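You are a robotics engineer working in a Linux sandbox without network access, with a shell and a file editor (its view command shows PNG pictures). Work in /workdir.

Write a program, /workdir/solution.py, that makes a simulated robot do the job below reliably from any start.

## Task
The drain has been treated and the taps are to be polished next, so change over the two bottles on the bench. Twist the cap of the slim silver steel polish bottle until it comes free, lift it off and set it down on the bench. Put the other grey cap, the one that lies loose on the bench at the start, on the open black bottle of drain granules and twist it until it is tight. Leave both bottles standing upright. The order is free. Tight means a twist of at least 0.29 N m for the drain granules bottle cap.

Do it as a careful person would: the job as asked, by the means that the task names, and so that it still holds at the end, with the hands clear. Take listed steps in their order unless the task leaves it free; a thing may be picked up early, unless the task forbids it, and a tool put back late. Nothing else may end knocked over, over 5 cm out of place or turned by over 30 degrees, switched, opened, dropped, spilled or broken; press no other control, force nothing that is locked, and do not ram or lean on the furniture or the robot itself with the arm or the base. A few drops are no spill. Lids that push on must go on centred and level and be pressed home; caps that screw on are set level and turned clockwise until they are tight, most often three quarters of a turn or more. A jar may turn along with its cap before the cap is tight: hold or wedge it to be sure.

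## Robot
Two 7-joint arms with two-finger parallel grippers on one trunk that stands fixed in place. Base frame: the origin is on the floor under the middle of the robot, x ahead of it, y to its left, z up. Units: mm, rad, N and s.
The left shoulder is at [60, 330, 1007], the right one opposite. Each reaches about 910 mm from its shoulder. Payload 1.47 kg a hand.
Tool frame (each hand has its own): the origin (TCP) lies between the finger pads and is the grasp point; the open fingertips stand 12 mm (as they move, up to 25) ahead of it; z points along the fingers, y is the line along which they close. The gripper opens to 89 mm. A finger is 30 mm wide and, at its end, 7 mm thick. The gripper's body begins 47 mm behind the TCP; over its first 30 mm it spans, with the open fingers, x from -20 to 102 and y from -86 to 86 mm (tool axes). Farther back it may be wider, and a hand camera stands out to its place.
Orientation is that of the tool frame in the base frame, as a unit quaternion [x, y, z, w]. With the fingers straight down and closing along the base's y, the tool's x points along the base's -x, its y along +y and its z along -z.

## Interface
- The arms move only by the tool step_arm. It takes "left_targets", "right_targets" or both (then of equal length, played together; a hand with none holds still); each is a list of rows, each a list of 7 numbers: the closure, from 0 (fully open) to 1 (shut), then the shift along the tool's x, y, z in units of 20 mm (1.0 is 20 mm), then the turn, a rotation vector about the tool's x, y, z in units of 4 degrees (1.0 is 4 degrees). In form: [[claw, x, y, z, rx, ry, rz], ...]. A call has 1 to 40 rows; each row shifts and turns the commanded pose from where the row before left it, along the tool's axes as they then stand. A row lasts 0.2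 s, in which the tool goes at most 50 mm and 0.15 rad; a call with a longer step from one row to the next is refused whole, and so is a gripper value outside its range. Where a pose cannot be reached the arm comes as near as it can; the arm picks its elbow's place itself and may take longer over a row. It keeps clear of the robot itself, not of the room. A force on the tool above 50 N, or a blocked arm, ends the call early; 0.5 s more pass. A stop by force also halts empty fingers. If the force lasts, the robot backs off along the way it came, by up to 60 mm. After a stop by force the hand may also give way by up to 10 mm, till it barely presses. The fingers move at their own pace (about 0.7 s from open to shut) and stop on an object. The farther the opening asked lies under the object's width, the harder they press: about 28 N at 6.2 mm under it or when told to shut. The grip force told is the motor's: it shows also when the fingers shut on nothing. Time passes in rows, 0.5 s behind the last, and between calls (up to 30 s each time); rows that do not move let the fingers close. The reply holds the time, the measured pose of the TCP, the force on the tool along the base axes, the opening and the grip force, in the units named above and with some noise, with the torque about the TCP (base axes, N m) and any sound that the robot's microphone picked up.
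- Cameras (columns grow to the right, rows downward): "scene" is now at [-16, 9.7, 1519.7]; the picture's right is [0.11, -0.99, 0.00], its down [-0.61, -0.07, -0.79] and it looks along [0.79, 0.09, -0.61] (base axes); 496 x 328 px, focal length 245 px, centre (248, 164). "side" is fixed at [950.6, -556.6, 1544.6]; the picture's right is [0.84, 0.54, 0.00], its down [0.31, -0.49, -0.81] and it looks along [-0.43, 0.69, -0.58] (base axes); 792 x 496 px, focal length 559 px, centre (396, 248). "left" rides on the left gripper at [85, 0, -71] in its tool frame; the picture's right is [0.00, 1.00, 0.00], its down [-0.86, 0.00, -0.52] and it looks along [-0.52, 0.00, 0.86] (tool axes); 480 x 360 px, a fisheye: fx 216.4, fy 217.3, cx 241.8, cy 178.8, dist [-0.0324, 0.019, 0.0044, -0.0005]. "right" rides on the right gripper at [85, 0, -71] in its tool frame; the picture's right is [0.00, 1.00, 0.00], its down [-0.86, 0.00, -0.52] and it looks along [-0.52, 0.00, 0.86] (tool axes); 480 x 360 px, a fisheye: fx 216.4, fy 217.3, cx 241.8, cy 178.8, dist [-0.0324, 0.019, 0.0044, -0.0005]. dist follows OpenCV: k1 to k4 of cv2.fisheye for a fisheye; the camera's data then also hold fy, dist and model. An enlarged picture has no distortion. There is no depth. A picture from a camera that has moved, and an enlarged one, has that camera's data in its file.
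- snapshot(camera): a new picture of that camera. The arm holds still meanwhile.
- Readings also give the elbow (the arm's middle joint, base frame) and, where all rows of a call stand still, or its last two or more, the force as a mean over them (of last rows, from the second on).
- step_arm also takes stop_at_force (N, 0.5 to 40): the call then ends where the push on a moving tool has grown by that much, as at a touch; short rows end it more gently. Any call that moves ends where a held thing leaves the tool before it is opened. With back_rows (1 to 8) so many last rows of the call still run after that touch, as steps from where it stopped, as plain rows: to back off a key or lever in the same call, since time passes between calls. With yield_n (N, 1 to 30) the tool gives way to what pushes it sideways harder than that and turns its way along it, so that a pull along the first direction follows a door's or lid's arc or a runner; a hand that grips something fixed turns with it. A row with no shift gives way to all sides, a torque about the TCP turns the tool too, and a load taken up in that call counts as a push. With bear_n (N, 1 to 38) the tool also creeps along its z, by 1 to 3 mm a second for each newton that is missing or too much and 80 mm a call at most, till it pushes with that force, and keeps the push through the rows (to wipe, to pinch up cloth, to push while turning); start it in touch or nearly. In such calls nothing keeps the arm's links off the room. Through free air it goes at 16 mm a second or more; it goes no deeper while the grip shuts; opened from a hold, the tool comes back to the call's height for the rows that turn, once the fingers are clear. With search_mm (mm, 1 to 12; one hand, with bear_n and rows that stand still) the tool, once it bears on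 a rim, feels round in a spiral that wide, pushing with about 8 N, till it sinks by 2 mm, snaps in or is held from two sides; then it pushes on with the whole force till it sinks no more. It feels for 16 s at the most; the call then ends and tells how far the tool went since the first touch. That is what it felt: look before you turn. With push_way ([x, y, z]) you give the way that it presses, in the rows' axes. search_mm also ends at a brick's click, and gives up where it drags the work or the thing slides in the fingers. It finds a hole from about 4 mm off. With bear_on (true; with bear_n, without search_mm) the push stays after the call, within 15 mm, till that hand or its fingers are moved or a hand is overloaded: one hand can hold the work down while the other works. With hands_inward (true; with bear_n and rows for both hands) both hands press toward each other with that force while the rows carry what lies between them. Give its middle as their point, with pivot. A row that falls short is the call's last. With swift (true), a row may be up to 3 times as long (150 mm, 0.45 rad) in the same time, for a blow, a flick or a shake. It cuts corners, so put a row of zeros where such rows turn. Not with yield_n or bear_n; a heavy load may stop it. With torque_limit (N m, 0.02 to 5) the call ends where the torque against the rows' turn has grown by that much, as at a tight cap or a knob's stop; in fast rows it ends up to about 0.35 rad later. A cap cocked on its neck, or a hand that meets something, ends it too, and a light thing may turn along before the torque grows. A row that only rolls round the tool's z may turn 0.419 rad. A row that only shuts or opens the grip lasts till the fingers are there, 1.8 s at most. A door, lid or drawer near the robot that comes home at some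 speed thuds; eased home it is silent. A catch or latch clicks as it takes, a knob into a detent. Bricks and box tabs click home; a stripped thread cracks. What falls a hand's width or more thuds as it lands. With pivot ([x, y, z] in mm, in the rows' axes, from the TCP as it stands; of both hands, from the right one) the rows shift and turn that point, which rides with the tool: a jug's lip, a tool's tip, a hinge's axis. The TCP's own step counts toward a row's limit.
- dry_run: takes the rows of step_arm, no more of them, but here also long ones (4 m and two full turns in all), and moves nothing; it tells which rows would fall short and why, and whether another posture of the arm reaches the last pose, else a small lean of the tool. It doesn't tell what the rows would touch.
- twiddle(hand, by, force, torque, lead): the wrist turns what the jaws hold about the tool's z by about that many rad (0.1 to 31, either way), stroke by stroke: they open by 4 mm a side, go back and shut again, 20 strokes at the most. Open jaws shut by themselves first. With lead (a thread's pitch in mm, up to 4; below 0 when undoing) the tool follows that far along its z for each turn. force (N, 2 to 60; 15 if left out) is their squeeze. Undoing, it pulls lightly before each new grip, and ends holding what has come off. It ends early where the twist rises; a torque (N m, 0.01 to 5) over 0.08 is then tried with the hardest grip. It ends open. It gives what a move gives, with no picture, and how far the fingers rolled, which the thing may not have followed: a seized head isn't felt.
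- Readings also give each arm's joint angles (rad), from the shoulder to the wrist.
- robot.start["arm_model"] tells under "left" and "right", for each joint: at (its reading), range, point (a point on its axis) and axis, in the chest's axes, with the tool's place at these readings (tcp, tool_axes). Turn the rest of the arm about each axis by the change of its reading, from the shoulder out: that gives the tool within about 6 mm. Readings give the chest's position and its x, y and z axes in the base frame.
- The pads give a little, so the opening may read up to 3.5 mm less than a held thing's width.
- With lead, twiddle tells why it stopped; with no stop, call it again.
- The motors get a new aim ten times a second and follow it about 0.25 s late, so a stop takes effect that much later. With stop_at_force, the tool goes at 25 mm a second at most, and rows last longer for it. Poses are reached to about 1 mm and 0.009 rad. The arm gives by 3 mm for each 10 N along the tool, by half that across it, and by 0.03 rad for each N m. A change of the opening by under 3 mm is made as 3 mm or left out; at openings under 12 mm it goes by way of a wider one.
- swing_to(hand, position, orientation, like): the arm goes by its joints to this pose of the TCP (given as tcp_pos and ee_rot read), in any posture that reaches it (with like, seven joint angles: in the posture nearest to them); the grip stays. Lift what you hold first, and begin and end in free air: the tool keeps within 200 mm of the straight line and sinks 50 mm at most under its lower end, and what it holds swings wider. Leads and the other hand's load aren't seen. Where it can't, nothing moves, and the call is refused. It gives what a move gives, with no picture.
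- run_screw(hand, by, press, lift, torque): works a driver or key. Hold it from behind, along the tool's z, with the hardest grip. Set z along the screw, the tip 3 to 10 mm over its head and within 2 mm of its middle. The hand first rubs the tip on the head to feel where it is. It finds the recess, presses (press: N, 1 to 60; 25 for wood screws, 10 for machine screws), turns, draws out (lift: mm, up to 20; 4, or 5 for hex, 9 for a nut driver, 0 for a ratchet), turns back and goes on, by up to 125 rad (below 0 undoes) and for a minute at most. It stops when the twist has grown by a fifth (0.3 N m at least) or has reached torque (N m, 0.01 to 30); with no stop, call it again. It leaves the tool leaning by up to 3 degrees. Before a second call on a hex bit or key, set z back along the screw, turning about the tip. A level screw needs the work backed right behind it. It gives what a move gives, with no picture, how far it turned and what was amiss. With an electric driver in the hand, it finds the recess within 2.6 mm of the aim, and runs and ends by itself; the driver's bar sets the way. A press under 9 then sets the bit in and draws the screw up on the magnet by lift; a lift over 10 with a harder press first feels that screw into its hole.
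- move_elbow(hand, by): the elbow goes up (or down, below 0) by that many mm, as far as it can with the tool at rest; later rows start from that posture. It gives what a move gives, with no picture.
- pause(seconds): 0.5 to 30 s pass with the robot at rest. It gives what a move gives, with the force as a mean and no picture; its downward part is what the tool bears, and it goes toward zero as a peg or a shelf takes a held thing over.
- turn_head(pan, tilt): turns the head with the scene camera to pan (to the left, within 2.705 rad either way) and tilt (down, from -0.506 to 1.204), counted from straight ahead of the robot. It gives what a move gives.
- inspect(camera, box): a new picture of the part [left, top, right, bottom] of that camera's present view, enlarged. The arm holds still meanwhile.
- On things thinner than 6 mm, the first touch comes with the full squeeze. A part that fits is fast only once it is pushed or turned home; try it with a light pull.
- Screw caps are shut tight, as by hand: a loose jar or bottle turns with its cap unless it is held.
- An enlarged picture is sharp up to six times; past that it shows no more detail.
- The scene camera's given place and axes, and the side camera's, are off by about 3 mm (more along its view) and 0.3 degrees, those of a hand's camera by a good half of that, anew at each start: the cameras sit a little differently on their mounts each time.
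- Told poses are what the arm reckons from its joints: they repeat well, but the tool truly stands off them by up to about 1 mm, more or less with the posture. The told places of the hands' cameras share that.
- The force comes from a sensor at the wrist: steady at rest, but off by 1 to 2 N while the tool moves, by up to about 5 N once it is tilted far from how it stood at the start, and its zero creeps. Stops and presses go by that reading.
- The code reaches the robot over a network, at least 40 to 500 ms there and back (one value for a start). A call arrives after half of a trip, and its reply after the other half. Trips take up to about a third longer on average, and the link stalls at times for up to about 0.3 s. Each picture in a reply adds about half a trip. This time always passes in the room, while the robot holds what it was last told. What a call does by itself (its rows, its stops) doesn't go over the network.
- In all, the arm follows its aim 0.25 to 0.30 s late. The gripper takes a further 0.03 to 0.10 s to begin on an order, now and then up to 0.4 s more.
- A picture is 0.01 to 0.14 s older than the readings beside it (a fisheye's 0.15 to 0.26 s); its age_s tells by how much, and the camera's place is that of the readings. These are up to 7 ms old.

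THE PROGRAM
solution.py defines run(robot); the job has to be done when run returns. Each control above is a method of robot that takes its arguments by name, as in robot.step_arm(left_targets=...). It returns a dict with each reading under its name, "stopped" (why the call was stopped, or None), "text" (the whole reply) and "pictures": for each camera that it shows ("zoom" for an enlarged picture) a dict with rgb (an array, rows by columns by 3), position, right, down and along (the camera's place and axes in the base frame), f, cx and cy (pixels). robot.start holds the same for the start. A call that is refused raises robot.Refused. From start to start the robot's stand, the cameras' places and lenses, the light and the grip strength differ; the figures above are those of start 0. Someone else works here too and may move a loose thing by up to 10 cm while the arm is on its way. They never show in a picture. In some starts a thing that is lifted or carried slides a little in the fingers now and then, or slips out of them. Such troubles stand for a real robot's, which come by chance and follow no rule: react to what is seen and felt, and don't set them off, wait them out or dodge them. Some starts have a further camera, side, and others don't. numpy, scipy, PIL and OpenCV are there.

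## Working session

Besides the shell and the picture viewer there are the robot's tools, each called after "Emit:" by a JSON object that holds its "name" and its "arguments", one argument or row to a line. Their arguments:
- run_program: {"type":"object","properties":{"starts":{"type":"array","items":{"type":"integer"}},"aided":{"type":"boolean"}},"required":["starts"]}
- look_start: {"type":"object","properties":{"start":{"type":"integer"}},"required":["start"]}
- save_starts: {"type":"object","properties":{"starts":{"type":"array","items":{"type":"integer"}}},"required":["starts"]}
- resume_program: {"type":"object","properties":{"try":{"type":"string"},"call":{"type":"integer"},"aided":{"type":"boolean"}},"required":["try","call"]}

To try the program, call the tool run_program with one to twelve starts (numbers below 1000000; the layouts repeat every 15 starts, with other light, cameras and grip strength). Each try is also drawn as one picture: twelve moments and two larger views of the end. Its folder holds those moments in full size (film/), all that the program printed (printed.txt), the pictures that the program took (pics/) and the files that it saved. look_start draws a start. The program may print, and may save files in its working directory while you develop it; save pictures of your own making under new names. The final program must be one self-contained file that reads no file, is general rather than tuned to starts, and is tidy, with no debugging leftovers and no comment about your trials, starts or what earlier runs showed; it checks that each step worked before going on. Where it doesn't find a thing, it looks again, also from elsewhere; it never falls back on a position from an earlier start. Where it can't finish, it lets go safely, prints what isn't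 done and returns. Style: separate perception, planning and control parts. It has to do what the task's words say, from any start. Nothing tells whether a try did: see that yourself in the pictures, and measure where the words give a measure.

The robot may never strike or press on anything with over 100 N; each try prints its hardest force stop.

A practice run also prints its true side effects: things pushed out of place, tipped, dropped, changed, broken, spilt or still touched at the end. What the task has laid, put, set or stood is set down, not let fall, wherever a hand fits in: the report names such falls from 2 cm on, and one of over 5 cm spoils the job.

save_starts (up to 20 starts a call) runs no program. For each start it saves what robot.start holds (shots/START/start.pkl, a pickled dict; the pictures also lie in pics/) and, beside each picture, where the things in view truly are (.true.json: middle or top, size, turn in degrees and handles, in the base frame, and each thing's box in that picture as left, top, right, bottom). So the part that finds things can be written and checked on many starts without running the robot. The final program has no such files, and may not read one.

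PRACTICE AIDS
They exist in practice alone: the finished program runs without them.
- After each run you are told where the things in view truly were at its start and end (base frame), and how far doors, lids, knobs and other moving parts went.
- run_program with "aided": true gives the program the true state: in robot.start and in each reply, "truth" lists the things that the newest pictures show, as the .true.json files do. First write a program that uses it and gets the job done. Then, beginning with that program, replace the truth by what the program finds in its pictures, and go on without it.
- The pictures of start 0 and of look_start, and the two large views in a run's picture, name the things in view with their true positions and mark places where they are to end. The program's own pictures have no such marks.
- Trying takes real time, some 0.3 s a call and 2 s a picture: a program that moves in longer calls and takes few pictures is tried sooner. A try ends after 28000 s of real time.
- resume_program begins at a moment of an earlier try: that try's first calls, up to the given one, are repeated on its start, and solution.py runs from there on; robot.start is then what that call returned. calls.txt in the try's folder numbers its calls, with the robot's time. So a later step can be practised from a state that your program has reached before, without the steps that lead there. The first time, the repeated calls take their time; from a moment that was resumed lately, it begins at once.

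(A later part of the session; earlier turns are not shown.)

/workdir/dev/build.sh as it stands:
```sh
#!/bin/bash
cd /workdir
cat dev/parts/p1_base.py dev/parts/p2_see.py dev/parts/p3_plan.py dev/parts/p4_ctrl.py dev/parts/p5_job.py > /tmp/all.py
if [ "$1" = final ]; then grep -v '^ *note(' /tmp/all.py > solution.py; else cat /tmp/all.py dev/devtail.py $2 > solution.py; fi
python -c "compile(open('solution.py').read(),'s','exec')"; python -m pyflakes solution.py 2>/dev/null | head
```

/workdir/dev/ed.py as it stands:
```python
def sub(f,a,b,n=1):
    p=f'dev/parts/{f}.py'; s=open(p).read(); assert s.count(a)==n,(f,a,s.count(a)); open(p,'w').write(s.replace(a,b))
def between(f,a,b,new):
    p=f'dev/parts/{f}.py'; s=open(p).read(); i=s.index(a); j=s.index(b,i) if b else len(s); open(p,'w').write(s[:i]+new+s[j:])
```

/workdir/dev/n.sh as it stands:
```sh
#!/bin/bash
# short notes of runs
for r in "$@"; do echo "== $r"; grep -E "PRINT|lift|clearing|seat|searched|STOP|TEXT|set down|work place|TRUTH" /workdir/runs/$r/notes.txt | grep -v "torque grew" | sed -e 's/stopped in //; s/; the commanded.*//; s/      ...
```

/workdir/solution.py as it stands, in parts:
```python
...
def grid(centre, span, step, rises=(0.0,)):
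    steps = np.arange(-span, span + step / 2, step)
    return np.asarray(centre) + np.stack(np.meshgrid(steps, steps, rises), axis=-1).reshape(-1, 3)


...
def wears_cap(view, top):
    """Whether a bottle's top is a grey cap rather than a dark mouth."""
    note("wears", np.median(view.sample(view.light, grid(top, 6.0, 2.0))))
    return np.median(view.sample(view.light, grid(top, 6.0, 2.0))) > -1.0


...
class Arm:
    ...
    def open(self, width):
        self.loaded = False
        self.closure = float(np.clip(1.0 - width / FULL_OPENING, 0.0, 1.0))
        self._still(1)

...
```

Emit:
{"name": "run_program", "arguments": {
  "starts": [106,109,1,9,3,19],
  "aided": true
}}

```text
start 106: the program ran to its end; ended at 822 s after 438 calls; force stops 0; side effects: none; picture: runs/031_start106/film.png
truly, at the start (base frame, mm): steel polish bottle middle [690.0, 200.0, 966.0], turned -90.0 degrees; drain granules bottle middle [690.0, -20.0, 984.0], turned -90.0 degrees; steel polish bottle cap middle [690.0, 200.0, 1067.0], turned -90.0 degrees
truly, at the end (base frame, mm): steel polish bottle middle [691.0, 200.0, 966.0], turned -89.0 degrees; drain granules bottle middle [689.0, -22.0, 984.0], turned -89.0 degrees; steel polish bottle cap middle [636.0, -247.0, 869.0], turned 107.0 degrees; toothbrush head middle [888.0, -480.0, 1049.0], turned -90.0 degrees; electric toothbrush power button middle [874.0, -480.0, 965.0], slid to -0.0 (shut 0.0, open 3.0); electric toothbrush middle [890.0, -480.0, 935.0], turned -90.0 degrees; drain granules bottle cap middle [689.0, -22.0, 1102.0], turned 43.0 degrees; bench jug middle [875.0, -200.0, 932.0], turned 0.0 degrees; rechargeable battery middle [819.0, -650.0, 867.0], turned -94.0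 degrees; straightener arm middle [963.0, -303.0, 878.0], turned to 9.0 degrees (shut 0.0, open 9.0)
truly, parts that move: straightener arm turns from 0 (shut) to 9 (open) degrees: 9 at the start, 9 to 9 on the way, 9 at the end; electric toothbrush power button slides from 0 (shut) to 3 (open) mm: -0 at the start, -0 to -0 on the way, -0 at the end; bench third top drawer slides from 0 (shut) to 400 (open) mm: 0 at the start, 0 to 0 on the way, 0 at the end; roller heater switch slides from 0 (shut) to 18 (open) mm: 0 at the start, 0 to 0 on the way, 0 at the end; brush washer switch slides from 0 (shut) to 18 (open) mm: 0 at the start, 0 to 0 on the way, 0 at the end; brush washer pad turns from 0 (shut) to 360 (open) degrees: 0 at the start, 0 to 0 on the way, 0 at the end; bench second top drawer slides from 0 (shut) to 400 (open) mm: 0 at the start, 0 to 0 on the way, 0 at the end; ultraviolet steriliser box start button slides from 0 (shut) to 3 (open) mm: -0 at the start, -0 to -0 on the way, -0 at the end
Setback: what the right hand held has slipped out of it.
Setback: the top of the steel polish bottle was not made out.
Setback: what the right hand held has slipped out of it.
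Setback: what the right hand held has slipped out of it.
Setback: what the right hand held has slipped out of it.
Setback: what the right hand held has slipped out of it.
Done: capping the drain granules bottle.
Done: uncapping the steel polish bottle.
Done: setting its cap down on the bench.
Done: leaving both bottles upright in their places.

start 109: the program ran to its end; ended at 793 s after 439 calls; force stops 0; side effects: none; picture: runs/031_start109/film.png
truly, at the start (base frame, mm): steel polish bottle middle [690.0, 200.0, 966.0], turned -90.0 degrees; drain granules bottle middle [690.0, -20.0, 984.0], turned -90.0 degrees; steel polish bottle cap middle [690.0, 200.0, 1067.0], turned -90.0 degrees
truly, at the end (base frame, mm): steel polish bottle middle [690.0, 198.0, 966.0], turned -89.0 degrees; drain granules bottle middle [690.0, -21.0, 984.0], turned -89.0 degrees; toothbrush head middle [888.0, -480.0, 1049.0], turned -90.0 degrees; electric toothbrush power button middle [874.0, -480.0, 965.0], slid to -0.0 (shut 0.0, open 3.0); electric toothbrush middle [890.0, -480.0, 935.0], turned -90.0 degrees; drain granules bottle cap middle [690.0, -21.0, 1103.0], turned -135.0 degrees; bench jug middle [875.0, -200.0, 932.0], turned 0.0 degrees; rechargeable battery middle [819.0, -650.0, 867.0], turned -94.0 degrees; steel polish bottle cap middle [661.0, 121.0, 869.0], turned 172.0 degrees; straightener arm middle [963.0, -303.0, 878.0], turned to 9.0 degrees (shut 0.0, open 9.0)
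truly, parts that move: straightener arm turns from 0 (shut) to 9 (open) degrees: 9 at the start, 9 to 9 on the way, 9 at the end; electric toothbrush power button slides from 0 (shut) to 3 (open) mm: -0 at the start, -0 to -0 on the way, -0 at the end; bench third top drawer slides from 0 (shut) to 400 (open) mm: 0 at the start, 0 to 0 on the way, 0 at the end; brush washer switch slides from 0 (shut) to 18 (open) mm: 0 at the start, 0 to 0 on the way, 0 at the end; roller heater switch slides from 0 (shut) to 18 (open) mm: 0 at the start, 0 to 0 on the way, 0 at the end; hair straightener heat slider slides from 0 (shut) to 24 (open) mm: 0 at the start, 0 to 0 on the way, 0 at the end; bench right top drawer slides from 0 (shut) to 400 (open) mm: 0 at the start, 0 to 0 on the way, 0 at the end; wax warmer dial turns from 0 (shut) to 180 (open) degrees: 0 at the start, 0 to 0 on the way, 0 at the end
Setback: what the right hand held has slipped out of it.
Setback: what the right hand held has slipped out of it.
Setback: what the right hand held has slipped out of it.
Setback: what the right hand held has slipped out of it.
Setback: what the right hand held has slipped out of it.
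Done: capping the drain granules bottle.
Done: uncapping the steel polish bottle.
Done: setting its cap down on the bench.
Done: leaving both bottles upright in their places.

start 1: the program ran to its end; ended at 483 s after 295 calls; force stops 0; side effects: none; picture: runs/031_start1/film.png
truly, at the start (base frame, mm): steel polish bottle middle [690.0, 200.0, 966.0], turned -90.0 degrees; drain granules bottle middle [690.0, -20.0, 984.0], turned -90.0 degrees; steel polish bottle cap middle [690.0, 200.0, 1067.0], turned -90.0 degrees
truly, at the end (base frame, mm): steel polish bottle middle [691.0, 200.0, 967.0], turned -88.0 degrees; drain granules bottle middle [689.0, -25.0, 984.0], turned -90.0 degrees; toothbrush head middle [888.0, -480.0, 1049.0], turned -90.0 degrees; electric toothbrush power button middle [874.0, -480.0, 965.0], slid to -0.0 (shut 0.0, open 3.0); electric toothbrush middle [890.0, -480.0, 935.0], turned -90.0 degrees; drain granules bottle cap middle [689.0, -25.0, 1102.0], turned 131.0 degrees; bench jug middle [875.0, -200.0, 932.0], turned 0.0 degrees; steel polish bottle cap middle [647.0, 122.0, 869.0], turned 173.0 degrees; rechargeable battery middle [819.0, -650.0, 867.0], turned -94.0 degrees; straightener arm middle [963.0, -304.0, 878.0], turned to 9.0 degrees (shut 0.0, open 9.0)
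truly, parts that move: straightener arm turns from 0 (shut) to 9 (open) degrees: 9 at the start, 9 to 9 on the way, 9 at the end; electric toothbrush power button slides from 0 (shut) to 3 (open) mm: -0 at the start, -0 to -0 on the way, -0 at the end; bench third top drawer slides from 0 (shut) to 400 (open) mm: 0 at the start, 0 to 0 on the way, 0 at the end; roller heater switch slides from 0 (shut) to 18 (open) mm: 0 at the start, 0 to 0 on the way, 0 at the end; wax warmer dial turns from 0 (shut) to 180 (open) degrees: 0 at the start, 0 to 0 on the way, 0 at the end; brush washer switch slides from 0 (shut) to 18 (open) mm: 0 at the start, 0 to 0 on the way, 0 at the end; brush washer pad turns from 0 (shut) to 360 (open) degrees: 0 at the start, 0 to 0 on the way, 0 at the end; bench second top drawer slides from 0 (shut) to 400 (open) mm: 0 at the start, 0 to 0 on the way, 0 at the end
Setback: what the right hand held has slipped out of it.
Setback: what the right hand held has slipped out of it.
Done: capping the drain granules bottle.
Done: uncapping the steel polish bottle.
Done: setting its cap down on the bench.
Done: leaving both bottles upright in their places.

start 9: the program ran to its end; ended at 434 s after 250 calls; force stops 0; side effects: none; picture: runs/031_start9/film.png
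truly, at the start (base frame, mm): steel polish bottle middle [690.0, 200.0, 966.0], turned -90.0 degrees; drain granules bottle middle [690.0, -20.0, 984.0], turned -90.0 degrees; steel polish bottle cap middle [690.0, 200.0, 1067.0], turned -90.0 degrees
truly, at the end (base frame, mm): steel polish bottle middle [693.0, 199.0, 966.0], turned -87.0 degrees; drain granules bottle middle [691.0, -21.0, 984.0], turned -87.0 degrees; toothbrush head middle [888.0, -480.0, 1049.0], turned -90.0 degrees; electric toothbrush power button middle [874.0, -480.0, 965.0], slid to -0.0 (shut 0.0, open 3.0); electric toothbrush middle [890.0, -480.0, 935.0], turned -90.0 degrees; drain granules bottle cap middle [691.0, -21.0, 1103.0], turned 38.0 degrees; bench jug middle [875.0, -200.0, 932.0], turned 0.0 degrees; steel polish bottle cap middle [648.0, 129.0, 869.0], turned 174.0 degrees; rechargeable battery middle [819.0, -650.0, 867.0], turned -94.0 degrees; straightener arm middle [963.0, -304.0, 878.0], turned to 9.0 degrees (shut 0.0, open 9.0); heated roller middle [862.0, -101.0, 890.0], turned -90.0 degrees
truly, parts that move: straightener arm turns from 0 (shut) to 9 (open) degrees: 9 at the start, 9 to 9 on the way, 9 at the end; electric toothbrush power button slides from 0 (shut) to 3 (open) mm: -0 at the start, -0 to -0 on the way, -0 at the end; bench third top drawer slides from 0 (shut) to 400 (open) mm: 0 at the start, 0 to 0 on the way, 0 at the end; roller heater switch slides from 0 (shut) to 18 (open) mm: 0 at the start, 0 to 0 on the way, 0 at the end; brush washer switch slides from 0 (shut) to 18 (open) mm: 0 at the start, 0 to 0 on the way, 0 at the end; wax warmer dial turns from 0 (shut) to 180 (open) degrees: 0 at the start, 0 to 0 on the way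, 0 at the end; brush washer pad turns from 0 (shut) to 360 (open) degrees: 0 at the start, 0 to 0 on the way, 0 at the end; bench second top drawer slides from 0 (shut) to 400 (open) mm: 0 at the start, 0 to 0 on the way, 0 at the end
Setback: what the right hand held has slipped out of it.
Done: capping the drain granules bottle.
Done: uncapping the steel polish bottle.
Done: setting its cap down on the bench.
Done: leaving both bottles upright in their places.

start 3: the program ran to its end; ended at 332 s after 191 calls; force stops 0; side effects: none; picture: runs/031_start3/film.png
truly, at the start (base frame, mm): steel polish bottle middle [790.0, 200.0, 966.0], turned -90.0 degrees; drain granules bottle middle [790.0, -20.0, 984.0], turned -90.0 degrees
truly, at the end (base frame, mm): steel polish bottle middle [788.0, 200.0, 966.0], turned -85.0 degrees; drain granules bottle middle [789.0, -23.0, 984.0], turned -90.0 degrees; toothbrush head middle [988.0, -480.0, 1049.0], turned -90.0 degrees; drain granules bottle cap middle [789.0, -23.0, 1103.0], turned 43.0 degrees; electric toothbrush power button middle [974.0, -480.0, 965.0], slid to -0.0 (shut 0.0, open 3.0); electric toothbrush middle [990.0, -480.0, 935.0], turned -90.0 degrees
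truly, parts that move: electric toothbrush power button slides from 0 (shut) to 3 (open) mm: -0 at the start, -0 to -0 on the way, -0 at the end; bench third top drawer slides from 0 (shut) to 400 (open) mm: 0 at the start, 0 to 0 on the way, 0 at the end; straightener arm turns from 0 (shut) to 9 (open) degrees: 9 at the start, 9 to 9 on the way, 9 at the end; roller heater switch slides from 0 (shut) to 18 (open) mm: 0 at the start, 0 to 0 on the way, 0 at the end; brush washer pad turns from 0 (shut) to 360 (open) degrees: 0 at the start, 0 to 0 on the way, 0 at the end; bench second top drawer slides from 0 (shut) to 400 (open) mm: 0 at the start, 0 to 0 on the way, 0 at the end; ultraviolet steriliser box start button slides from 0 (shut) to 3 (open) mm: -0 at the start, -0 to -0 on the way, -0 at the end; brush washer switch slides from 0 (shut) to 18 (open) mm: 0 at the start, 0 to 0 on the way, 0 at the end
Done: capping the drain granules bottle.
Done: uncapping the steel polish bottle.
Done: setting its cap down on the bench.
Done: leaving both bottles upright in their places.

start 19: the program ran to its end; ended at 334 s after 186 calls; force stops 0; side effects: none; picture: runs/031_start19/film.png
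truly, at the start (base frame, mm): steel polish bottle middle [690.0, 200.0, 966.0], turned -90.0 degrees; drain granules bottle middle [690.0, -20.0, 984.0], turned -90.0 degrees
truly, at the end (base frame, mm): steel polish bottle middle [691.0, 200.0, 967.0], turned -89.0 degrees; drain granules bottle middle [689.0, -23.0, 984.0], turned -90.0 degrees; toothbrush head middle [888.0, -480.0, 1049.0], turned -90.0 degrees; electric toothbrush power button middle [874.0, -480.0, 965.0], slid to -0.0 (shut 0.0, open 3.0); electric toothbrush middle [890.0, -480.0, 935.0], turned -90.0 degrees; drain granules bottle cap middle [689.0, -23.0, 1103.0], turned 45.0 degrees; bench jug middle [875.0, -200.0, 932.0], turned 0.0 degrees; steel polish bottle cap middle [646.0, 122.0, 869.0], turned 173.0 degrees; rechargeable battery middle [819.0, -650.0, 867.0], turned -94.0 degrees; straightener arm middle [963.0, -304.0, 878.0], turned to 9.0 degrees (shut 0.0, open 9.0)
truly, parts that move: straightener arm turns from 0 (shut) to 9 (open) degrees: 9 at the start, 9 to 9 on the way, 9 at the end; electric toothbrush power button slides from 0 (shut) to 3 (open) mm: -0 at the start, -0 to -0 on the way, -0 at the end; bench third top drawer slides from 0 (shut) to 400 (open) mm: 0 at the start, 0 to 0 on the way, 0 at the end; roller heater switch slides from 0 (shut) to 18 (open) mm: 0 at the start, 0 to 0 on the way, 0 at the end; brush washer switch slides from 0 (shut) to 18 (open) mm: 0 at the start, 0 to 0 on the way, 0 at the end; wax warmer dial turns from 0 (shut) to 180 (open) degrees: 0 at the start, 0 to 0 on the way, 0 at the end; brush washer pad turns from 0 (shut) to 360 (open) degrees: 0 at the start, 0 to 0 on the way, 0 at the end; ultraviolet steriliser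 box start button slides from 0 (shut) to 3 (open) mm: -0 at the start, -0 to -0 on the way, -0 at the end
Done: capping the drain granules bottle.
Done: uncapping the steel polish bottle.
Done: setting its cap down on the bench.
Done: leaving both bottles upright in their places.
```

```bash
cd /workdir; for r in runs/031*; do echo "== $r"; grep -E "seat|searched|spot steel" $r/notes.txt | awk '/spot/{s=s" "$NF; next}{print}END{print "spot:",s}'; grep turned $r/notes.txt | tail -3 | cut -c1-40 | tr '\n' ' '; echo; done; grep -n -B14 -A8 "not made out" runs/031_start106/notes.txt | cut -c1-160; dev/n.sh 031_start106 | grep -v "T steel tle" | head -70
```

```text
== runs/031_start1
[148] seat [ 1.8 -1.7  0. ] short by 1.00
spot:  1.03 1.03 1.02 1.02 1.28 1.02 1.01
[196] turned 272.45 twist 0.45 [-0.2  0. [198] turned 274.76 twist 0.45 [ 0.3  0. [200] turned 277.02 twist 0.66 [-0.3 -0. 
== runs/031_start106
[46] seat [-0.9 -2.2  0. ] short by 0.14
spot:  1.03 1.03 1.26 1.09 1.27 1.08 1.31 1.11 1.27 1.03 1.03 1.02 1.03 1.04 1.42
[88] turned 268.07 twist 0.50 [ 0.6 -0.7 [90] turned 270.48 twist 0.50 [ 0.6 -0.5 [92] turned 272.89 twist 0.66 [ 0.4 -1.  
== runs/031_start109
[298] seat [0.3 0.5 0. ] short by 12.84
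[299] searched, short by 0.70
spot:  1.00 1.00 1.00 1.00 1.00 1.00 1.01 1.40 0.94 0.94
[339] turned 316.37 twist 0.41 [-1.3  0. [341] turned 318.87 twist 0.41 [-1.1  0. [343] turned 321.46 twist 0.50 [-0.8 -0. 
== runs/031_start19
[46] seat [ 0.8 -2.   0. ] short by -0.23
spot:  1.07 1.05 1.33 1.01 1.01
[86] turned 265.30 twist 0.43 [ 0.7 -1.  [88] turned 267.56 twist 0.49 [ 0.9 -1.2 [90] turned 269.99 twist 0.54 [ 0.4 -1.  
== runs/031_start3
[46] seat [-0.5 -1.1  0. ] short by 0.21
spot:  0.97 1.00 1.35 0.95 0.94
[82] turned 262.19 twist 0.41 [ 0.6 -0.7 [84] turned 264.81 twist 0.46 [ 0.4 -0.7 [86] turned 266.92 twist 0.51 [ 0.3 -1.  
== runs/031_start9
[101] seat [-0.6  0.2  0. ] short by 13.20
[102] searched, short by 1.00
spot:  1.04 1.03 1.03 1.36 1.02 1.02
[150] turned 325.78 twist 0.33 [2.3 2.8  [152] turned 328.09 twist 0.36 [2.9 2.4  [154] turned 330.40 twist 0.54 [3.  2.1  
71-[154] route right 5 27.62 25.00
72-[157] route left 1 75.99 25.00
73-[164] spot drain [693.  -21.  860.2] 1.85
74-[164] spot steel [693.  201.  860.2] 1.09
75-[165] route left 1 73.00 25.00
76-[168] spot steel [689.  199.  864.2] 1.27
77-[168] bottle steel [689.8 198.2 862.9] 1.41
78-[170] work place [689.8 198.2 860.2] (np.float64(10.0), np.float64(66.0))
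79-[171] route right 5 14.00 13.00
80-[175] wears -1.11
81-[175] top False [ 686.5  200.  1067.3] [-3.3  1.8 -5.9] 0.95
82-[175] route right 1 14.00 13.00
83-[179] wears -0.97
84-[179] top True [ 691.7  202.2 1045.9] [  5.2   2.2 -30.4] 0.90
85:[179] PRINT Setback: the top of the steel polish bottle was not made out.
86-[181] route right 5 14.00 13.00
87-[184] route left 1 77.89 25.00
88-[190] spot drain [693.  -21.  860.2] 1.85
89-[190] spot steel [691.  199.  860.2] 1.08
90-[191] route left 1 73.00 25.00
91-[194] spot steel [686.  199.  860.2] 1.31
92-[194] bottle steel [689.5 196.9 862.7] 1.42
93-[196] work place [689.5 196.9 860.2] (np.float64(10.0), np.float64(66.0))
== 031_start106
[1]  T drain cap [670, -170, 869] 0
[21] work place [690.5 -23.2 863. ] ((-2), (54))
[40]  T drain cap [669, -168, 893] 0
[40] lift [([ 688.9, -115.7,  894.2,   90. ,   35. ]), ([ 688.9, -115.7, 1148.2,   90. ,   35. ]), ([ 688.9,  -20.7, 1148.2,   54.
[41]  T drain cap [689, -18, 1127] 3
[46]  T drain cap [689, -22, 1105] 0
[46] seat [-0.9 -2.2  0. ] short by 0.14
[111] work place [690.2 198.4 860.2] ((10), (66))
[148]  T steel cap [692, 197, 1086] 0
[149]  T steel cap [691, 197, 1114] 1
[149] set down [643.9 124.9 869.2  52.9  35. ]
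[150]  T steel cap [714, 163, 869] 180
[150]    STOP step_arm row 16 (right hand): the held thing left the tool
[150] PRINT Setback: what the right hand held has slipped out of it.
[170] work place [689.8 198.2 860.2] ((10), (66))
[179] PRINT Setback: the top of the steel polish bottle was not made out.
[196] work place [689.5 196.9 860.2] ((10), (66))
[231] clearing [693.  241.  860.2]
[259]  T steel cap [714, 163, 894] 180
[260]  T steel cap [638, -209, 869] 180
[260]    STOP step_arm row 30 (right hand): the held thing left the tool
[260]    TEXT heard: thud
[260] PRINT Setback: what the right hand held has slipped out of it.
[283]  T steel cap [638, -207, 894] 180
[284]  T steel cap [651, -282, 895] 180
[285]  T steel cap [644, -297, 869] 180
[285]    STOP step_arm row 9 (right hand): the held thing left the tool
[285] PRINT Setback: what the right hand held has slipped out of it.
[309]  T steel cap [643, -295, 894] 180
[310]  T steel cap [612, -234, 896] 180
[311]  T steel cap [613, -237, 894] 97
[312]  T steel cap [613, -237, 877] 97
[313]  T steel cap [615, -234, 876] 90
[329]  T steel cap [612, -234, 900] 90
[331]  T steel cap [597, -207, 869] 0
[331]    STOP step_arm row 8 (right hand): the held thing left the tool
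[331] PRINT Setback: what the right hand held has slipped out of it.
[355]  T steel cap [596, -205, 894] 0
[355] set down [ 639.  -144.5  869.7   17.8   35. ]
[356]  T steel cap [676, -118, 869] 180
[356]    STOP step_arm row 3 (right hand): the held thing left the tool
[356] PRINT Setback: what the right hand held has slipped out of it.
[380]  T steel cap [675, -117, 894] 180
[381]  T steel cap [642, -249, 896] 180
[382]  T steel cap [642, -253, 893] 95
[383]  T steel cap [642, -253, 876] 95
[384]  T steel cap [640, -251, 876] 90
[400]  T steel cap [636, -250, 901] 89
[402]  T steel cap [637, -247, 887] 4
[403]  T steel cap [636, -248, 870] 4
[404]  T steel cap [636, -247, 869] 0
[438] PRINT Done: capping the drain granules bottle.
[438] PRINT Done: uncapping the steel polish bottle.
[438] PRINT Done: setting its cap down on the bench.
[438] PRINT Done: leaving both bottles upright in their places.
```

```bash
cd /workdir; grep -h wears runs/02[0-7]*/notes.txt runs/031*/notes.txt | awk '{printf "%.1f\n",$3}' | sort -g | uniq -c | tr '\n' ';'; echo; grep -h " top " runs/02[47]*/notes.txt runs/031*/notes.txt | awk '{print $3,$NF}' | sort -k1,1 -k2,2g | awk '{a[$1]=a[$1]" "$2}END{for(k in a)print k,substr(a[k],1,80)}'; grep -hE "standing" runs/02[47]*/notes.txt runs/031*/notes.txt | awk '{printf "%.1f\n",$NF}' | sort -g | uniq -c | tr '\n' ';'; echo; grep -h "TEXT\|STOP" runs/031*/notes.txt | sed 's/^\[[0-9]*\]//; s/row [0-9]*//' | cut -c1-90 | sort | uniq -c; dev/n.sh 031_start109 | grep -v "T steel" | head -60
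```

```text
      1 -3.0;     18 -2.9;     32 -2.8;      6 -2.7;     17 -2.6;     29 -2.5;      1 -2.4;      1 -1.2;      1 -1.1;      2 -1.0;      4 -0.1;      6 -0.0;      6 0.0;     22 0.1;     18 0.2;
True  0.57 0.58 0.59 0.60 0.60 0.60 0.61 0.61 0.61 0.61 0.62 0.62 0.63 0.63 0.63 0.64
False  0.79 0.80 0.80 0.82 0.82 0.82 0.83 0.83 0.84 0.84 0.84 0.85 0.86 0.86 0.86 0.86
Setback:  out.
      1 0.0;     43 0.1;    115 0.2;     81 0.3;     16 0.4;      1 0.5;     24 0.6;    130 0.7;     11 0.8;      8 0.9;      2 1.0;      6 1.1;      4 1.4;
      2     STOP step_arm stopped in  (right hand): it sank and bears again, or is held from two s
     13     STOP step_arm stopped in  (right hand): the held thing left the tool; the commanded po
      6     STOP step_arm stopped in  (right hand): the torque grew by the amount asked; the comma
      3     TEXT heard: thud
== 031_start109
[1]  T drain cap [670, -170, 869] 0
[21] work place [687.5 -18.7 861.1] ((-2), (54))
[40]  T drain cap [670, -171, 894] 0
[40] lift [([689.9, -90.6, 894.6,  90. ,  35. ]), ([ 689.9,  -90.6, 1148.6,   90. ,   35. ]), ([ 689.9,  -20.6, 1148.6,   54. ,   
[41]  T drain cap [692, -225, 870] 176
[41]    STOP step_arm row 27 (right hand): the held thing left the tool
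[41]    TEXT heard: thud
[41] PRINT Setback: what the right hand held has slipped out of it.
[42]  T drain cap [692, -220, 869] 180
[66]  T drain cap [692, -220, 894] 180
[67]  T drain cap [675, -278, 896] 180
[68]  T drain cap [675, -282, 894] 95
[69]  T drain cap [675, -282, 878] 95
[70]  T drain cap [667, -279, 877] 90
[86]  T drain cap [666, -279, 902] 90
[88]  T drain cap [666, -273, 890] 5
[89]  T drain cap [666, -274, 871] 5
[90]  T drain cap [667, -274, 869] 0
[102] work place [688.  -19.1 860.8] ((-2), (54))
[121]  T drain cap [666, -275, 894] 0
[121] lift [([690. , -91.5, 895.1,  90. ,  35. ]), ([ 690. ,  -91.5, 1149.1,   90. ,   35. ]), ([ 690. ,  -21.5, 1149.1,   54. ,  
[122]  T drain cap [673, -180, 869] 0
[122]    STOP step_arm row 12 (right hand): the held thing left the tool
[122] PRINT Setback: what the right hand held has slipped out of it.
[149] work place [688.1 -19.9 861.1] ((-2), (54))
[168]  T drain cap [673, -180, 893] 0
[168] lift [([ 690.4, -116.6,  894.9,   90. ,   35. ]), ([ 690.4, -116.6, 1148.9,   90. ,   35. ]), ([ 690.4,  -21.6, 1148.9,   54
[169]    STOP step_arm row 30 (right hand): the held thing left the tool
[169]    TEXT heard: thud
[169] PRINT Setback: what the right hand held has slipped out of it.
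[173]  T drain cap [665, -476, 877] 90
[200]  T drain cap [665, -477, 902] 90
[201]  T drain cap [664, -310, 907] 95
[202]    STOP step_arm row 15 (right hand): the held thing left the tool
[202] PRINT Setback: what the right hand held has slipped out of it.
[225]  T drain cap [657, -322, 869] 180
[226]  T drain cap [657, -322, 894] 180
[227]  T drain cap [639, -245, 898] 180
[228]  T drain cap [639, -248, 895] 95
[229]  T drain cap [640, -248, 878] 95
[230]  T drain cap [637, -246, 877] 90
[246]  T drain cap [636, -246, 902] 91
[247]  T drain cap [629, -205, 870] 1
[248]    STOP step_arm row 1 (right hand): the held thing left the tool
[248] PRINT Setback: what the right hand held has slipped out of it.
[273] work place [687.6 -19.6 860.7] ((-2), (54))
[292]  T drain cap [628, -207, 895] 0
[292] lift [([690. , -91.6, 894.7,  90. ,  35. ]), ([ 690. ,  -91.6, 1148.7,   90. ,   35. ]), ([ 690. ,  -21.6, 1148.7,   54. ,  
[293]  T drain cap [691, -21, 1126] 6
[298] seat [0.3 0.5 0. ] short by 12.84
[299]  T drain cap [689, -22, 1107] 7
[299]    STOP step_arm row 3 (right hand): it sank and bears again, or is held from two sides
[299] searched, short by 0.70
[303]  T drain cap [690, -21, 1106] 0
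[362] work place [685.8 203.5 860.7] ((14), (70))
[400] set down [658.6 123.4 869.7  52.1  35. ]
[439] PRINT Done: capping the drain granules bottle.
[439] PRINT Done: uncapping the steel polish bottle.
[439] PRINT Done: setting its cap down on the bench.
```

```bash
cd /workdir; cat > /tmp/e.py <<'E'
exec(open('dev/ed.py').read())
sub('p2_see','grid(top, 6.0, 2.0))) > -1.0','grid(top, 6.0, 2.0))) > -0.55')
E
python /tmp/e.py; dev/build.sh final; cp solution.py dev/final_032.py; grep -n "note(\|truth\|pickle\|open(" solution.py | grep -v "arm.open\|holder.open\|def open\|in_the_open"; awk 'length>100' solution.py; diff dev/final_028.py solution.py
```

```text
359c359
<     return np.median(view.sample(view.light, grid(top, 6.0, 2.0))) > -1.0
---
>     return np.median(view.sample(view.light, grid(top, 6.0, 2.0))) > -0.55
363c363
<     """A map of the bench top: where it is bare, and how far it is to its edge."""
---
>     """A map of the bench top: where it is bare, its edge, and where the clutter begins."""
378a379,384
>         # Clear things do not show, so the clutter is taken to fill the whole back of the bench.
>         shares = np.append(bare[:, abs(plane[0, :, 1]) < 450.0].mean(axis=1), 0.0)
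>         barest = np.argmax(shares)
>         crowded = barest + np.argmax(shares[barest:] < 0.62 * shares[barest])
>         self.back = self.CORNER[0] + self.CELL * crowded - 55.0
>         bare[plane[..., 0] > self.back + 20.0] = 0
524c530
<     """What a hand must keep clear of: the bottles and the other hand."""
---
>     """What a hand must keep clear of: the bottles, the other hand and the clutter at the back."""
526c532
<     def __init__(self, feet, balls=None):
---
>     def __init__(self, feet, balls=None, back=np.inf):
532a539
>         self.back = back
555a563,567
>     def intrusion(self, hand, stances, opening):
>         """How far a hand that works low over the bench reaches in among the clutter."""
>         centres, radii = hand.balls(stances, opening)
>         return max((centres[..., 0] + radii).max() - self.back, 0.0)
> 
676c688,689
<         if bench.free(low[:3]) >= 45.0 and obstacles.room(hand, path, opening).min() >= 10.0:
---
>         if (bench.free(low[:3]) >= 25.0 and obstacles.room(hand, path, opening).min() >= 10.0
>                 and obstacles.intrusion(hand, low, opening + CAP_PLAY) == 0.0):
696c709
<     natural = hand.bearing(cap.centre)
---
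>     natural, opening = hand.bearing(cap.centre), 2 * radius + CAP_PLAY
703c716
<         room = obstacles.gap(*hand.balls(path, 2 * radius + CAP_PLAY)).min()
---
>         room = obstacles.gap(*hand.balls(path, opening)).min()
709c722,723
<         return min(room, 25.0) - awkward - strain - 0.1 * abs(azimuth - natural)
---
>         risk = 3.0 * obstacles.intrusion(hand, path, opening)
>         return min(room, 25.0) - awkward - strain - risk - 0.1 * abs(azimuth - natural)
748a763
>     opening = 2 * radius + CAP_PLAY
753c768,769
<         if obstacles.room(hand, path, 2 * radius + CAP_PLAY).min() >= MARGIN + 10.0:
---
>         if (obstacles.room(hand, path, opening).min() >= MARGIN + 10.0
>                 and obstacles.intrusion(hand, shifted(path, [8.0, 0.0, 0.0]), opening) == 0.0):
1043c1059,1060
<         return Obstacles(self.feet_but(but), other.balls())
---
>         back = self.bench.back if self.bench else np.inf
>         return Obstacles(self.feet_but(but), other.balls(), back)
```

Emit:
{"name": "run_program", "arguments": {
  "starts": [201,202,203,204,205,206,207,208,209,210],
  "aided": false
}}

```text
start 201: the program ran to its end; ended at 374 s after 197 calls; force stops 0; side effects: none; picture: runs/032_start201/film.png
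truly, at the start (base frame, mm): steel polish bottle middle [790.0, 200.0, 966.0], turned -90.0 degrees; drain granules bottle middle [790.0, -20.0, 984.0], turned -90.0 degrees
truly, at the end (base frame, mm): steel polish bottle middle [791.0, 201.0, 966.0], turned -89.0 degrees; drain granules bottle middle [791.0, -20.0, 984.0], turned -89.0 degrees; toothbrush head middle [988.0, -480.0, 1049.0], turned -90.0 degrees; drain granules bottle cap middle [791.0, -20.0, 1103.0], turned 38.0 degrees; electric toothbrush power button middle [974.0, -480.0, 965.0], slid to -0.0 (shut 0.0, open 3.0); electric toothbrush middle [990.0, -480.0, 935.0], turned -90.0 degrees
truly, parts that move: electric toothbrush power button slides from 0 (shut) to 3 (open) mm: -0 at the start, -0 to -0 on the way, -0 at the end; bench third top drawer slides from 0 (shut) to 400 (open) mm: 0 at the start, 0 to 0 on the way, 0 at the end; straightener arm turns from 0 (shut) to 9 (open) degrees: 9 at the start, 9 to 9 on the way, 9 at the end; brush washer switch slides from 0 (shut) to 18 (open) mm: 0 at the start, 0 to 0 on the way, 0 at the end; roller heater switch slides from 0 (shut) to 18 (open) mm: 0 at the start, 0 to 0 on the way, 0 at the end; wax warmer dial turns from 0 (shut) to 180 (open) degrees: 0 at the start, 0 to 0 on the way, 0 at the end; brush washer pad turns from 0 (shut) to 360 (open) degrees: 0 at the start, 0 to 0 on the way, 0 at the end; bench second top drawer slides from 0 (shut) to 400 (open) mm: 0 at the start, 0 to 0 on the way, 0 at the end
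Done: capping the drain granules bottle.
Done: uncapping the steel polish bottle.
Done: setting its cap down on the bench.
Done: leaving both bottles upright in their places.

start 202: the program ran to its end; ended at 519 s after 300 calls; force stops 0; side effects: none; picture: runs/032_start202/film.png
truly, at the start (base frame, mm): steel polish bottle middle [690.0, 200.0, 966.0], turned -90.0 degrees; drain granules bottle middle [690.0, -20.0, 984.0], turned -90.0 degrees
truly, at the end (base frame, mm): steel polish bottle middle [689.0, 196.0, 966.0], turned -88.0 degrees; drain granules bottle middle [685.0, -20.0, 984.0], turned -89.0 degrees; toothbrush head middle [888.0, -480.0, 1049.0], turned -90.0 degrees; electric toothbrush power button middle [874.0, -480.0, 965.0], slid to -0.0 (shut 0.0, open 3.0); electric toothbrush middle [890.0, -480.0, 935.0], turned -90.0 degrees; drain granules bottle cap middle [685.0, -20.0, 1102.0], turned -41.0 degrees; bench jug middle [875.0, -200.0, 932.0], turned 0.0 degrees; steel polish bottle cap middle [642.0, 116.0, 869.0], turned 177.0 degrees; rechargeable battery middle [819.0, -650.0, 867.0], turned -94.0 degrees; straightener arm middle [963.0, -304.0, 878.0], turned to 9.0 degrees (shut 0.0, open 9.0); heated roller middle [862.0, -101.0, 890.0], turned -90.0 degrees
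truly, parts that move: straightener arm turns from 0 (shut) to 9 (open) degrees: 9 at the start, 9 to 9 on the way, 9 at the end; electric toothbrush power button slides from 0 (shut) to 3 (open) mm: -0 at the start, -0 to -0 on the way, -0 at the end; bench third top drawer slides from 0 (shut) to 400 (open) mm: 0 at the start, 0 to 0 on the way, 0 at the end; roller heater switch slides from 0 (shut) to 18 (open) mm: 0 at the start, 0 to 0 on the way, 0 at the end; wax warmer dial turns from 0 (shut) to 180 (open) degrees: 0 at the start, 0 to 0 on the way, 0 at the end; brush washer switch slides from 0 (shut) to 18 (open) mm: 0 at the start, 0 to 0 on the way, 0 at the end; bench right top drawer slides from 0 (shut) to 400 (open) mm: 0 at the start, 0 to 0 on the way, 0 at the end; brush washer pad turns from 0 (shut) to 360 (open) degrees: 0 at the start, 0 to 0 on the way, 0 at the end
Setback: what the right hand held has slipped out of it.
Done: capping the drain granules bottle.
Done: uncapping the steel polish bottle.
Done: setting its cap down on the bench.
Done: leaving both bottles upright in their places.

start 203: the program ran to its end; ended at 398 s after 254 calls; force stops 0; side effects: none; picture: runs/032_start203/film.png
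truly, at the start (base frame, mm): steel polish bottle middle [740.0, 200.0, 966.0], turned -90.0 degrees; drain granules bottle middle [740.0, -20.0, 984.0], turned -90.0 degrees
truly, at the end (base frame, mm): steel polish bottle middle [744.0, 199.0, 966.0], turned -85.0 degrees; drain granules bottle middle [742.0, -18.0, 984.0], turned -86.0 degrees; toothbrush head middle [938.0, -480.0, 1049.0], turned -90.0 degrees; electric toothbrush power button middle [924.0, -480.0, 965.0], slid to -0.0 (shut 0.0, open 3.0); drain granules bottle cap middle [742.0, -18.0, 1103.0], turned 99.0 degrees; electric toothbrush middle [940.0, -480.0, 935.0], turned -90.0 degrees; bench jug middle [925.0, -200.0, 932.0], turned 0.0 degrees
truly, parts that move: electric toothbrush power button slides from 0 (shut) to 3 (open) mm: -0 at the start, -0 to -0 on the way, -0 at the end; bench third top drawer slides from 0 (shut) to 400 (open) mm: 0 at the start, 0 to 0 on the way, 0 at the end; straightener arm turns from 0 (shut) to 9 (open) degrees: 9 at the start, 9 to 9 on the way, 9 at the end; roller heater switch slides from 0 (shut) to 18 (open) mm: 0 at the start, 0 to 0 on the way, 0 at the end; brush washer pad turns from 0 (shut) to 360 (open) degrees: 0 at the start, 0 to 0 on the way, 0 at the end; bench second top drawer slides from 0 (shut) to 400 (open) mm: 0 at the start, 0 to 0 on the way, 0 at the end; ultraviolet steriliser box start button slides from 0 (shut) to 3 (open) mm: -0 at the start, -0 to -0 on the way, -0 at the end; brush washer switch slides from 0 (shut) to 18 (open) mm: 0 at the start, 0 to 0 on the way, 0 at the end
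Setback: what the right hand held has slipped out of it.
Done: capping the drain granules bottle.
Done: uncapping the steel polish bottle.
Done: setting its cap down on the bench.
Done: leaving both bottles upright in their places.

start 204: the program ran to its end; ended at 379 s after 227 calls; force stops 0; side effects: none; picture: runs/032_start204/film.png
truly, at the start (base frame, mm): steel polish bottle middle [690.0, 200.0, 966.0], turned -90.0 degrees; drain granules bottle middle [690.0, -20.0, 984.0], turned -90.0 degrees
truly, at the end (base frame, mm): steel polish bottle middle [690.0, 197.0, 967.0], turned -88.0 degrees; drain granules bottle middle [690.0, -22.0, 984.0], turned -90.0 degrees; toothbrush head middle [888.0, -480.0, 1049.0], turned -90.0 degrees; electric toothbrush power button middle [874.0, -480.0, 965.0], slid to -0.0 (shut 0.0, open 3.0); electric toothbrush middle [890.0, -480.0, 935.0], turned -90.0 degrees; drain granules bottle cap middle [690.0, -22.0, 1103.0], turned 43.0 degrees; bench jug middle [875.0, -200.0, 932.0], turned 0.0 degrees; steel polish bottle cap middle [645.0, 124.0, 869.0], turned 173.0 degrees; rechargeable battery middle [819.0, -650.0, 867.0], turned -94.0 degrees; straightener arm middle [963.0, -304.0, 878.0], turned to 9.0 degrees (shut 0.0, open 9.0)
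truly, parts that move: straightener arm turns from 0 (shut) to 9 (open) degrees: 9 at the start, 9 to 9 on the way, 9 at the end; electric toothbrush power button slides from 0 (shut) to 3 (open) mm: -0 at the start, -0 to -0 on the way, -0 at the end; bench third top drawer slides from 0 (shut) to 400 (open) mm: 0 at the start, 0 to 0 on the way, 0 at the end; roller heater switch slides from 0 (shut) to 18 (open) mm: 0 at the start, 0 to 0 on the way, 0 at the end; brush washer switch slides from 0 (shut) to 18 (open) mm: 0 at the start, 0 to 0 on the way, 0 at the end; wax warmer dial turns from 0 (shut) to 180 (open) degrees: 0 at the start, 0 to 0 on the way, 0 at the end; brush washer pad turns from 0 (shut) to 360 (open) degrees: 0 at the start, 0 to 0 on the way, 0 at the end; bench second top drawer slides from 0 (shut) to 400 (open) mm: 0 at the start, 0 to 0 on the way, 0 at the end
Setback: what the right hand held has slipped out of it.
Done: capping the drain granules bottle.
Done: uncapping the steel polish bottle.
Done: setting its cap down on the bench.
Done: leaving both bottles upright in their places.

start 205: the program ran to its end; ended at 337 s after 193 calls; force stops 0; side effects: none; picture: runs/032_start205/film.png
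truly, at the start (base frame, mm): steel polish bottle middle [740.0, 200.0, 966.0], turned -90.0 degrees; drain granules bottle middle [740.0, -20.0, 984.0], turned -90.0 degrees; steel polish bottle cap middle [740.0, 200.0, 1067.0], turned -90.0 degrees
truly, at the end (base frame, mm): steel polish bottle middle [739.0, 197.0, 966.0], turned -90.0 degrees; drain granules bottle middle [740.0, -21.0, 984.0], turned -89.0 degrees; toothbrush head middle [938.0, -480.0, 1049.0], turned -90.0 degrees; electric toothbrush power button middle [924.0, -480.0, 965.0], slid to -0.0 (shut 0.0, open 3.0); drain granules bottle cap middle [740.0, -21.0, 1103.0], turned 46.0 degrees; electric toothbrush middle [940.0, -480.0, 935.0], turned -90.0 degrees; bench jug middle [925.0, -200.0, 932.0], turned 0.0 degrees
truly, parts that move: electric toothbrush power button slides from 0 (shut) to 3 (open) mm: -0 at the start, -0 to -0 on the way, -0 at the end; bench third top drawer slides from 0 (shut) to 400 (open) mm: 0 at the start, 0 to 0 on the way, 0 at the end; straightener arm turns from 0 (shut) to 9 (open) degrees: 9 at the start, 9 to 9 on the way, 9 at the end; brush washer switch slides from 0 (shut) to 18 (open) mm: 0 at the start, 0 to 0 on the way, 0 at the end; roller heater switch slides from 0 (shut) to 18 (open) mm: 0 at the start, 0 to 0 on the way, 0 at the end; wax warmer dial turns from 0 (shut) to 180 (open) degrees: 0 at the start, 0 to 0 on the way, 0 at the end; brush washer pad turns from 0 (shut) to 360 (open) degrees: 0 at the start, 0 to 0 on the way, 0 at the end; bench second top drawer slides from 0 (shut) to 400 (open) mm: 0 at the start, 0 to 0 on the way, 0 at the end
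Done: capping the drain granules bottle.
Done: uncapping the steel polish bottle.
Done: setting its cap down on the bench.
Done: leaving both bottles upright in their places.

start 206: the program ran to its end; ended at 353 s after 198 calls; force stops 0; side effects: none; picture: runs/032_start206/film.png
truly, at the start (base frame, mm): steel polish bottle middle [740.0, 200.0, 966.0], turned -90.0 degrees; drain granules bottle middle [740.0, -20.0, 984.0], turned -90.0 degrees; steel polish bottle cap middle [740.0, 200.0, 1067.0], turned -90.0 degrees
truly, at the end (base frame, mm): steel polish bottle middle [737.0, 208.0, 966.0], turned -86.0 degrees; drain granules bottle middle [743.0, -18.0, 984.0], turned -88.0 degrees; toothbrush head middle [938.0, -480.0, 1049.0], turned -90.0 degrees; electric toothbrush power button middle [924.0, -480.0, 965.0], slid to -0.0 (shut 0.0, open 3.0); drain granules bottle cap middle [743.0, -18.0, 1103.0], turned 49.0 degrees; electric toothbrush middle [940.0, -480.0, 935.0], turned -90.0 degrees; bench jug middle [925.0, -200.0, 932.0], turned 0.0 degrees
truly, parts that move: electric toothbrush power button slides from 0 (shut) to 3 (open) mm: -0 at the start, -0 to -0 on the way, -0 at the end; bench third top drawer slides from 0 (shut) to 400 (open) mm: 0 at the start, 0 to 0 on the way, 0 at the end; straightener arm turns from 0 (shut) to 9 (open) degrees: 9 at the start, 9 to 9 on the way, 9 at the end; brush washer switch slides from 0 (shut) to 18 (open) mm: 0 at the start, 0 to 0 on the way, 0 at the end; roller heater switch slides from 0 (shut) to 18 (open) mm: 0 at the start, 0 to 0 on the way, 0 at the end; brush washer pad turns from 0 (shut) to 360 (open) degrees: 0 at the start, 0 to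 0 on the way, 0 at the end; bench second top drawer slides from 0 (shut) to 400 (open) mm: 0 at the start, 0 to 0 on the way, 0 at the end; ultraviolet steriliser box start button slides from 0 (shut) to 3 (open) mm: -0 at the start, -0 to -0 on the way, -0 at the end
Done: capping the drain granules bottle.
Done: uncapping the steel polish bottle.
Done: setting its cap down on the bench.
Done: leaving both bottles upright in their places.

start 207: the program ran to its end; ended at 331 s after 197 calls; force stops 0; side effects: none; picture: runs/032_start207/film.png
truly, at the start (base frame, mm): steel polish bottle middle [740.0, 200.0, 966.0], turned -90.0 degrees; drain granules bottle middle [740.0, -20.0, 984.0], turned -90.0 degrees; steel polish bottle cap middle [740.0, 200.0, 1067.0], turned -90.0 degrees
truly, at the end (base frame, mm): steel polish bottle middle [737.0, 203.0, 966.0], turned -89.0 degrees; drain granules bottle middle [740.0, -21.0, 984.0], turned -90.0 degrees; toothbrush head middle [938.0, -480.0, 1049.0], turned -90.0 degrees; electric toothbrush power button middle [924.0, -480.0, 965.0], slid to -0.0 (shut 0.0, open 3.0); drain granules bottle cap middle [740.0, -21.0, 1102.0], turned 41.0 degrees; electric toothbrush middle [940.0, -480.0, 935.0], turned -90.0 degrees; bench jug middle [925.0, -200.0, 932.0], turned 0.0 degrees
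truly, parts that move: electric toothbrush power button slides from 0 (shut) to 3 (open) mm: -0 at the start, -0 to -0 on the way, -0 at the end; bench third top drawer slides from 0 (shut) to 400 (open) mm: 0 at the start, 0 to 0 on the way, 0 at the end; straightener arm turns from 0 (shut) to 9 (open) degrees: 9 at the start, 9 to 9 on the way, 9 at the end; roller heater switch slides from 0 (shut) to 18 (open) mm: 0 at the start, 0 to 0 on the way, 0 at the end; brush washer switch slides from 0 (shut) to 18 (open) mm: 0 at the start, 0 to 0 on the way, 0 at the end; brush washer pad turns from 0 (shut) to 360 (open) degrees: 0 at the start, 0 to 0 on the way, 0 at the end; bench second top drawer slides from 0 (shut) to 400 (open) mm: 0 at the start, 0 to 0 on the way, 0 at the end; ultraviolet steriliser box start button slides from 0 (shut) to 3 (open) mm: -0 at the start, -0 to -0 on the way, -0 at the end
Done: capping the drain granules bottle.
Done: uncapping the steel polish bottle.
Done: setting its cap down on the bench.
Done: leaving both bottles upright in their places.

start 208: the program ran to its end; ended at 412 s after 194 calls; force stops 0; side effects: none; picture: runs/032_start208/film.png
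truly, at the start (base frame, mm): steel polish bottle middle [740.0, 200.0, 966.0], turned -90.0 degrees; drain granules bottle middle [740.0, -20.0, 984.0], turned -90.0 degrees; steel polish bottle cap middle [740.0, 200.0, 1067.0], turned -90.0 degrees
truly, at the end (base frame, mm): steel polish bottle middle [736.0, 200.0, 966.0], turned -88.0 degrees; drain granules bottle middle [739.0, -24.0, 984.0], turned -91.0 degrees; toothbrush head middle [938.0, -480.0, 1049.0], turned -90.0 degrees; electric toothbrush power button middle [924.0, -480.0, 965.0], slid to -0.0 (shut 0.0, open 3.0); drain granules bottle cap middle [739.0, -24.0, 1103.0], turned 46.0 degrees; electric toothbrush middle [940.0, -480.0, 935.0], turned -90.0 degrees; bench jug middle [925.0, -200.0, 932.0], turned 0.0 degrees
truly, parts that move: electric toothbrush power button slides from 0 (shut) to 3 (open) mm: -0 at the start, -0 to -0 on the way, -0 at the end; bench third top drawer slides from 0 (shut) to 400 (open) mm: 0 at the start, 0 to 0 on the way, 0 at the end; straightener arm turns from 0 (shut) to 9 (open) degrees: 9 at the start, 9 to 9 on the way, 9 at the end; brush washer switch slides from 0 (shut) to 18 (open) mm: 0 at the start, 0 to 0 on the way, 0 at the end; roller heater switch slides from 0 (shut) to 18 (open) mm: 0 at the start, 0 to 0 on the way, 0 at the end; brush washer pad turns from 0 (shut) to 360 (open) degrees: 0 at the start, 0 to 0 on the way, 0 at the end; bench second top drawer slides from 0 (shut) to 400 (open) mm: 0 at the start, 0 to 0 on the way, 0 at the end; ultraviolet steriliser box start button slides from 0 (shut) to 3 (open) mm: -0 at the start, -0 to -0 on the way, -0 at the end
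Done: capping the drain granules bottle.
Done: uncapping the steel polish bottle.
Done: setting its cap down on the bench.
Done: leaving both bottles upright in their places.

start 209: the program ran to its end; ended at 416 s after 212 calls; force stops 0; side effects: none; picture: runs/032_start209/film.png
truly, at the start (base frame, mm): steel polish bottle middle [740.0, 200.0, 966.0], turned -90.0 degrees; drain granules bottle middle [740.0, -20.0, 984.0], turned -90.0 degrees; steel polish bottle cap middle [740.0, 200.0, 1067.0], turned -90.0 degrees
truly, at the end (base frame, mm): steel polish bottle middle [739.0, 202.0, 966.0], turned -89.0 degrees; drain granules bottle middle [740.0, -22.0, 984.0], turned -90.0 degrees; toothbrush head middle [938.0, -480.0, 1049.0], turned -90.0 degrees; electric toothbrush power button middle [924.0, -480.0, 965.0], slid to -0.0 (shut 0.0, open 3.0); drain granules bottle cap middle [740.0, -22.0, 1103.0], turned 42.0 degrees; electric toothbrush middle [940.0, -480.0, 935.0], turned -90.0 degrees; bench jug middle [925.0, -200.0, 932.0], turned 0.0 degrees
truly, parts that move: electric toothbrush power button slides from 0 (shut) to 3 (open) mm: -0 at the start, -0 to -0 on the way, -0 at the end; bench third top drawer slides from 0 (shut) to 400 (open) mm: 0 at the start, 0 to 0 on the way, 0 at the end; straightener arm turns from 0 (shut) to 9 (open) degrees: 9 at the start, 9 to 9 on the way, 9 at the end; roller heater switch slides from 0 (shut) to 18 (open) mm: 0 at the start, 0 to 0 on the way, 0 at the end; brush washer switch slides from 0 (shut) to 18 (open) mm: 0 at the start, 0 to 0 on the way, 0 at the end; wax warmer dial turns from 0 (shut) to 180 (open) degrees: 0 at the start, 0 to 0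 on the way, 0 at the end; brush washer pad turns from 0 (shut) to 360 (open) degrees: 0 at the start, 0 to 0 on the way, 0 at the end; bench second top drawer slides from 0 (shut) to 400 (open) mm: 0 at the start, 0 to 0 on the way, 0 at the end
Done: capping the drain granules bottle.
Done: uncapping the steel polish bottle.
Done: setting its cap down on the bench.
Done: leaving both bottles upright in their places.

start 210: the program ran to its end; ended at 356 s after 202 calls; force stops 0; side effects: none; picture: runs/032_start210/film.png
truly, at the start (base frame, mm): steel polish bottle middle [790.0, 200.0, 966.0], turned -90.0 degrees; drain granules bottle middle [790.0, -20.0, 984.0], turned -90.0 degrees
truly, at the end (base frame, mm): steel polish bottle middle [792.0, 200.0, 967.0], turned -88.0 degrees; drain granules bottle middle [790.0, -21.0, 984.0], turned -89.0 degrees; toothbrush head middle [988.0, -480.0, 1049.0], turned -90.0 degrees; drain granules bottle cap middle [790.0, -21.0, 1103.0], turned -12.0 degrees; electric toothbrush power button middle [974.0, -480.0, 965.0], slid to -0.0 (shut 0.0, open 3.0); electric toothbrush middle [990.0, -480.0, 935.0], turned -90.0 degrees
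truly, parts that move: electric toothbrush power button slides from 0 (shut) to 3 (open) mm: -0 at the start, -0 to -0 on the way, -0 at the end; bench third top drawer slides from 0 (shut) to 400 (open) mm: 0 at the start, 0 to 0 on the way, 0 at the end; straightener arm turns from 0 (shut) to 9 (open) degrees: 9 at the start, 9 to 9 on the way, 9 at the end; roller heater switch slides from 0 (shut) to 18 (open) mm: 0 at the start, 0 to 0 on the way, 0 at the end; brush washer switch slides from 0 (shut) to 18 (open) mm: 0 at the start, 0 to 0 on the way, 0 at the end; wax warmer dial turns from 0 (shut) to 180 (open) degrees: 0 at the start, 0 to 0 on the way, 0 at the end; brush washer pad turns from 0 (shut) to 360 (open) degrees: 0 at the start, 0 to 0 on the way, 0 at the end; bench second top drawer slides from 0 (shut) to 400 (open) mm: 0 at the start, 0 to 0 on the way, 0 at the end
Done: capping the drain granules bottle.
Done: uncapping the steel polish bottle.
Done: setting its cap down on the bench.
Done: leaving both bottles upright in their places.
```

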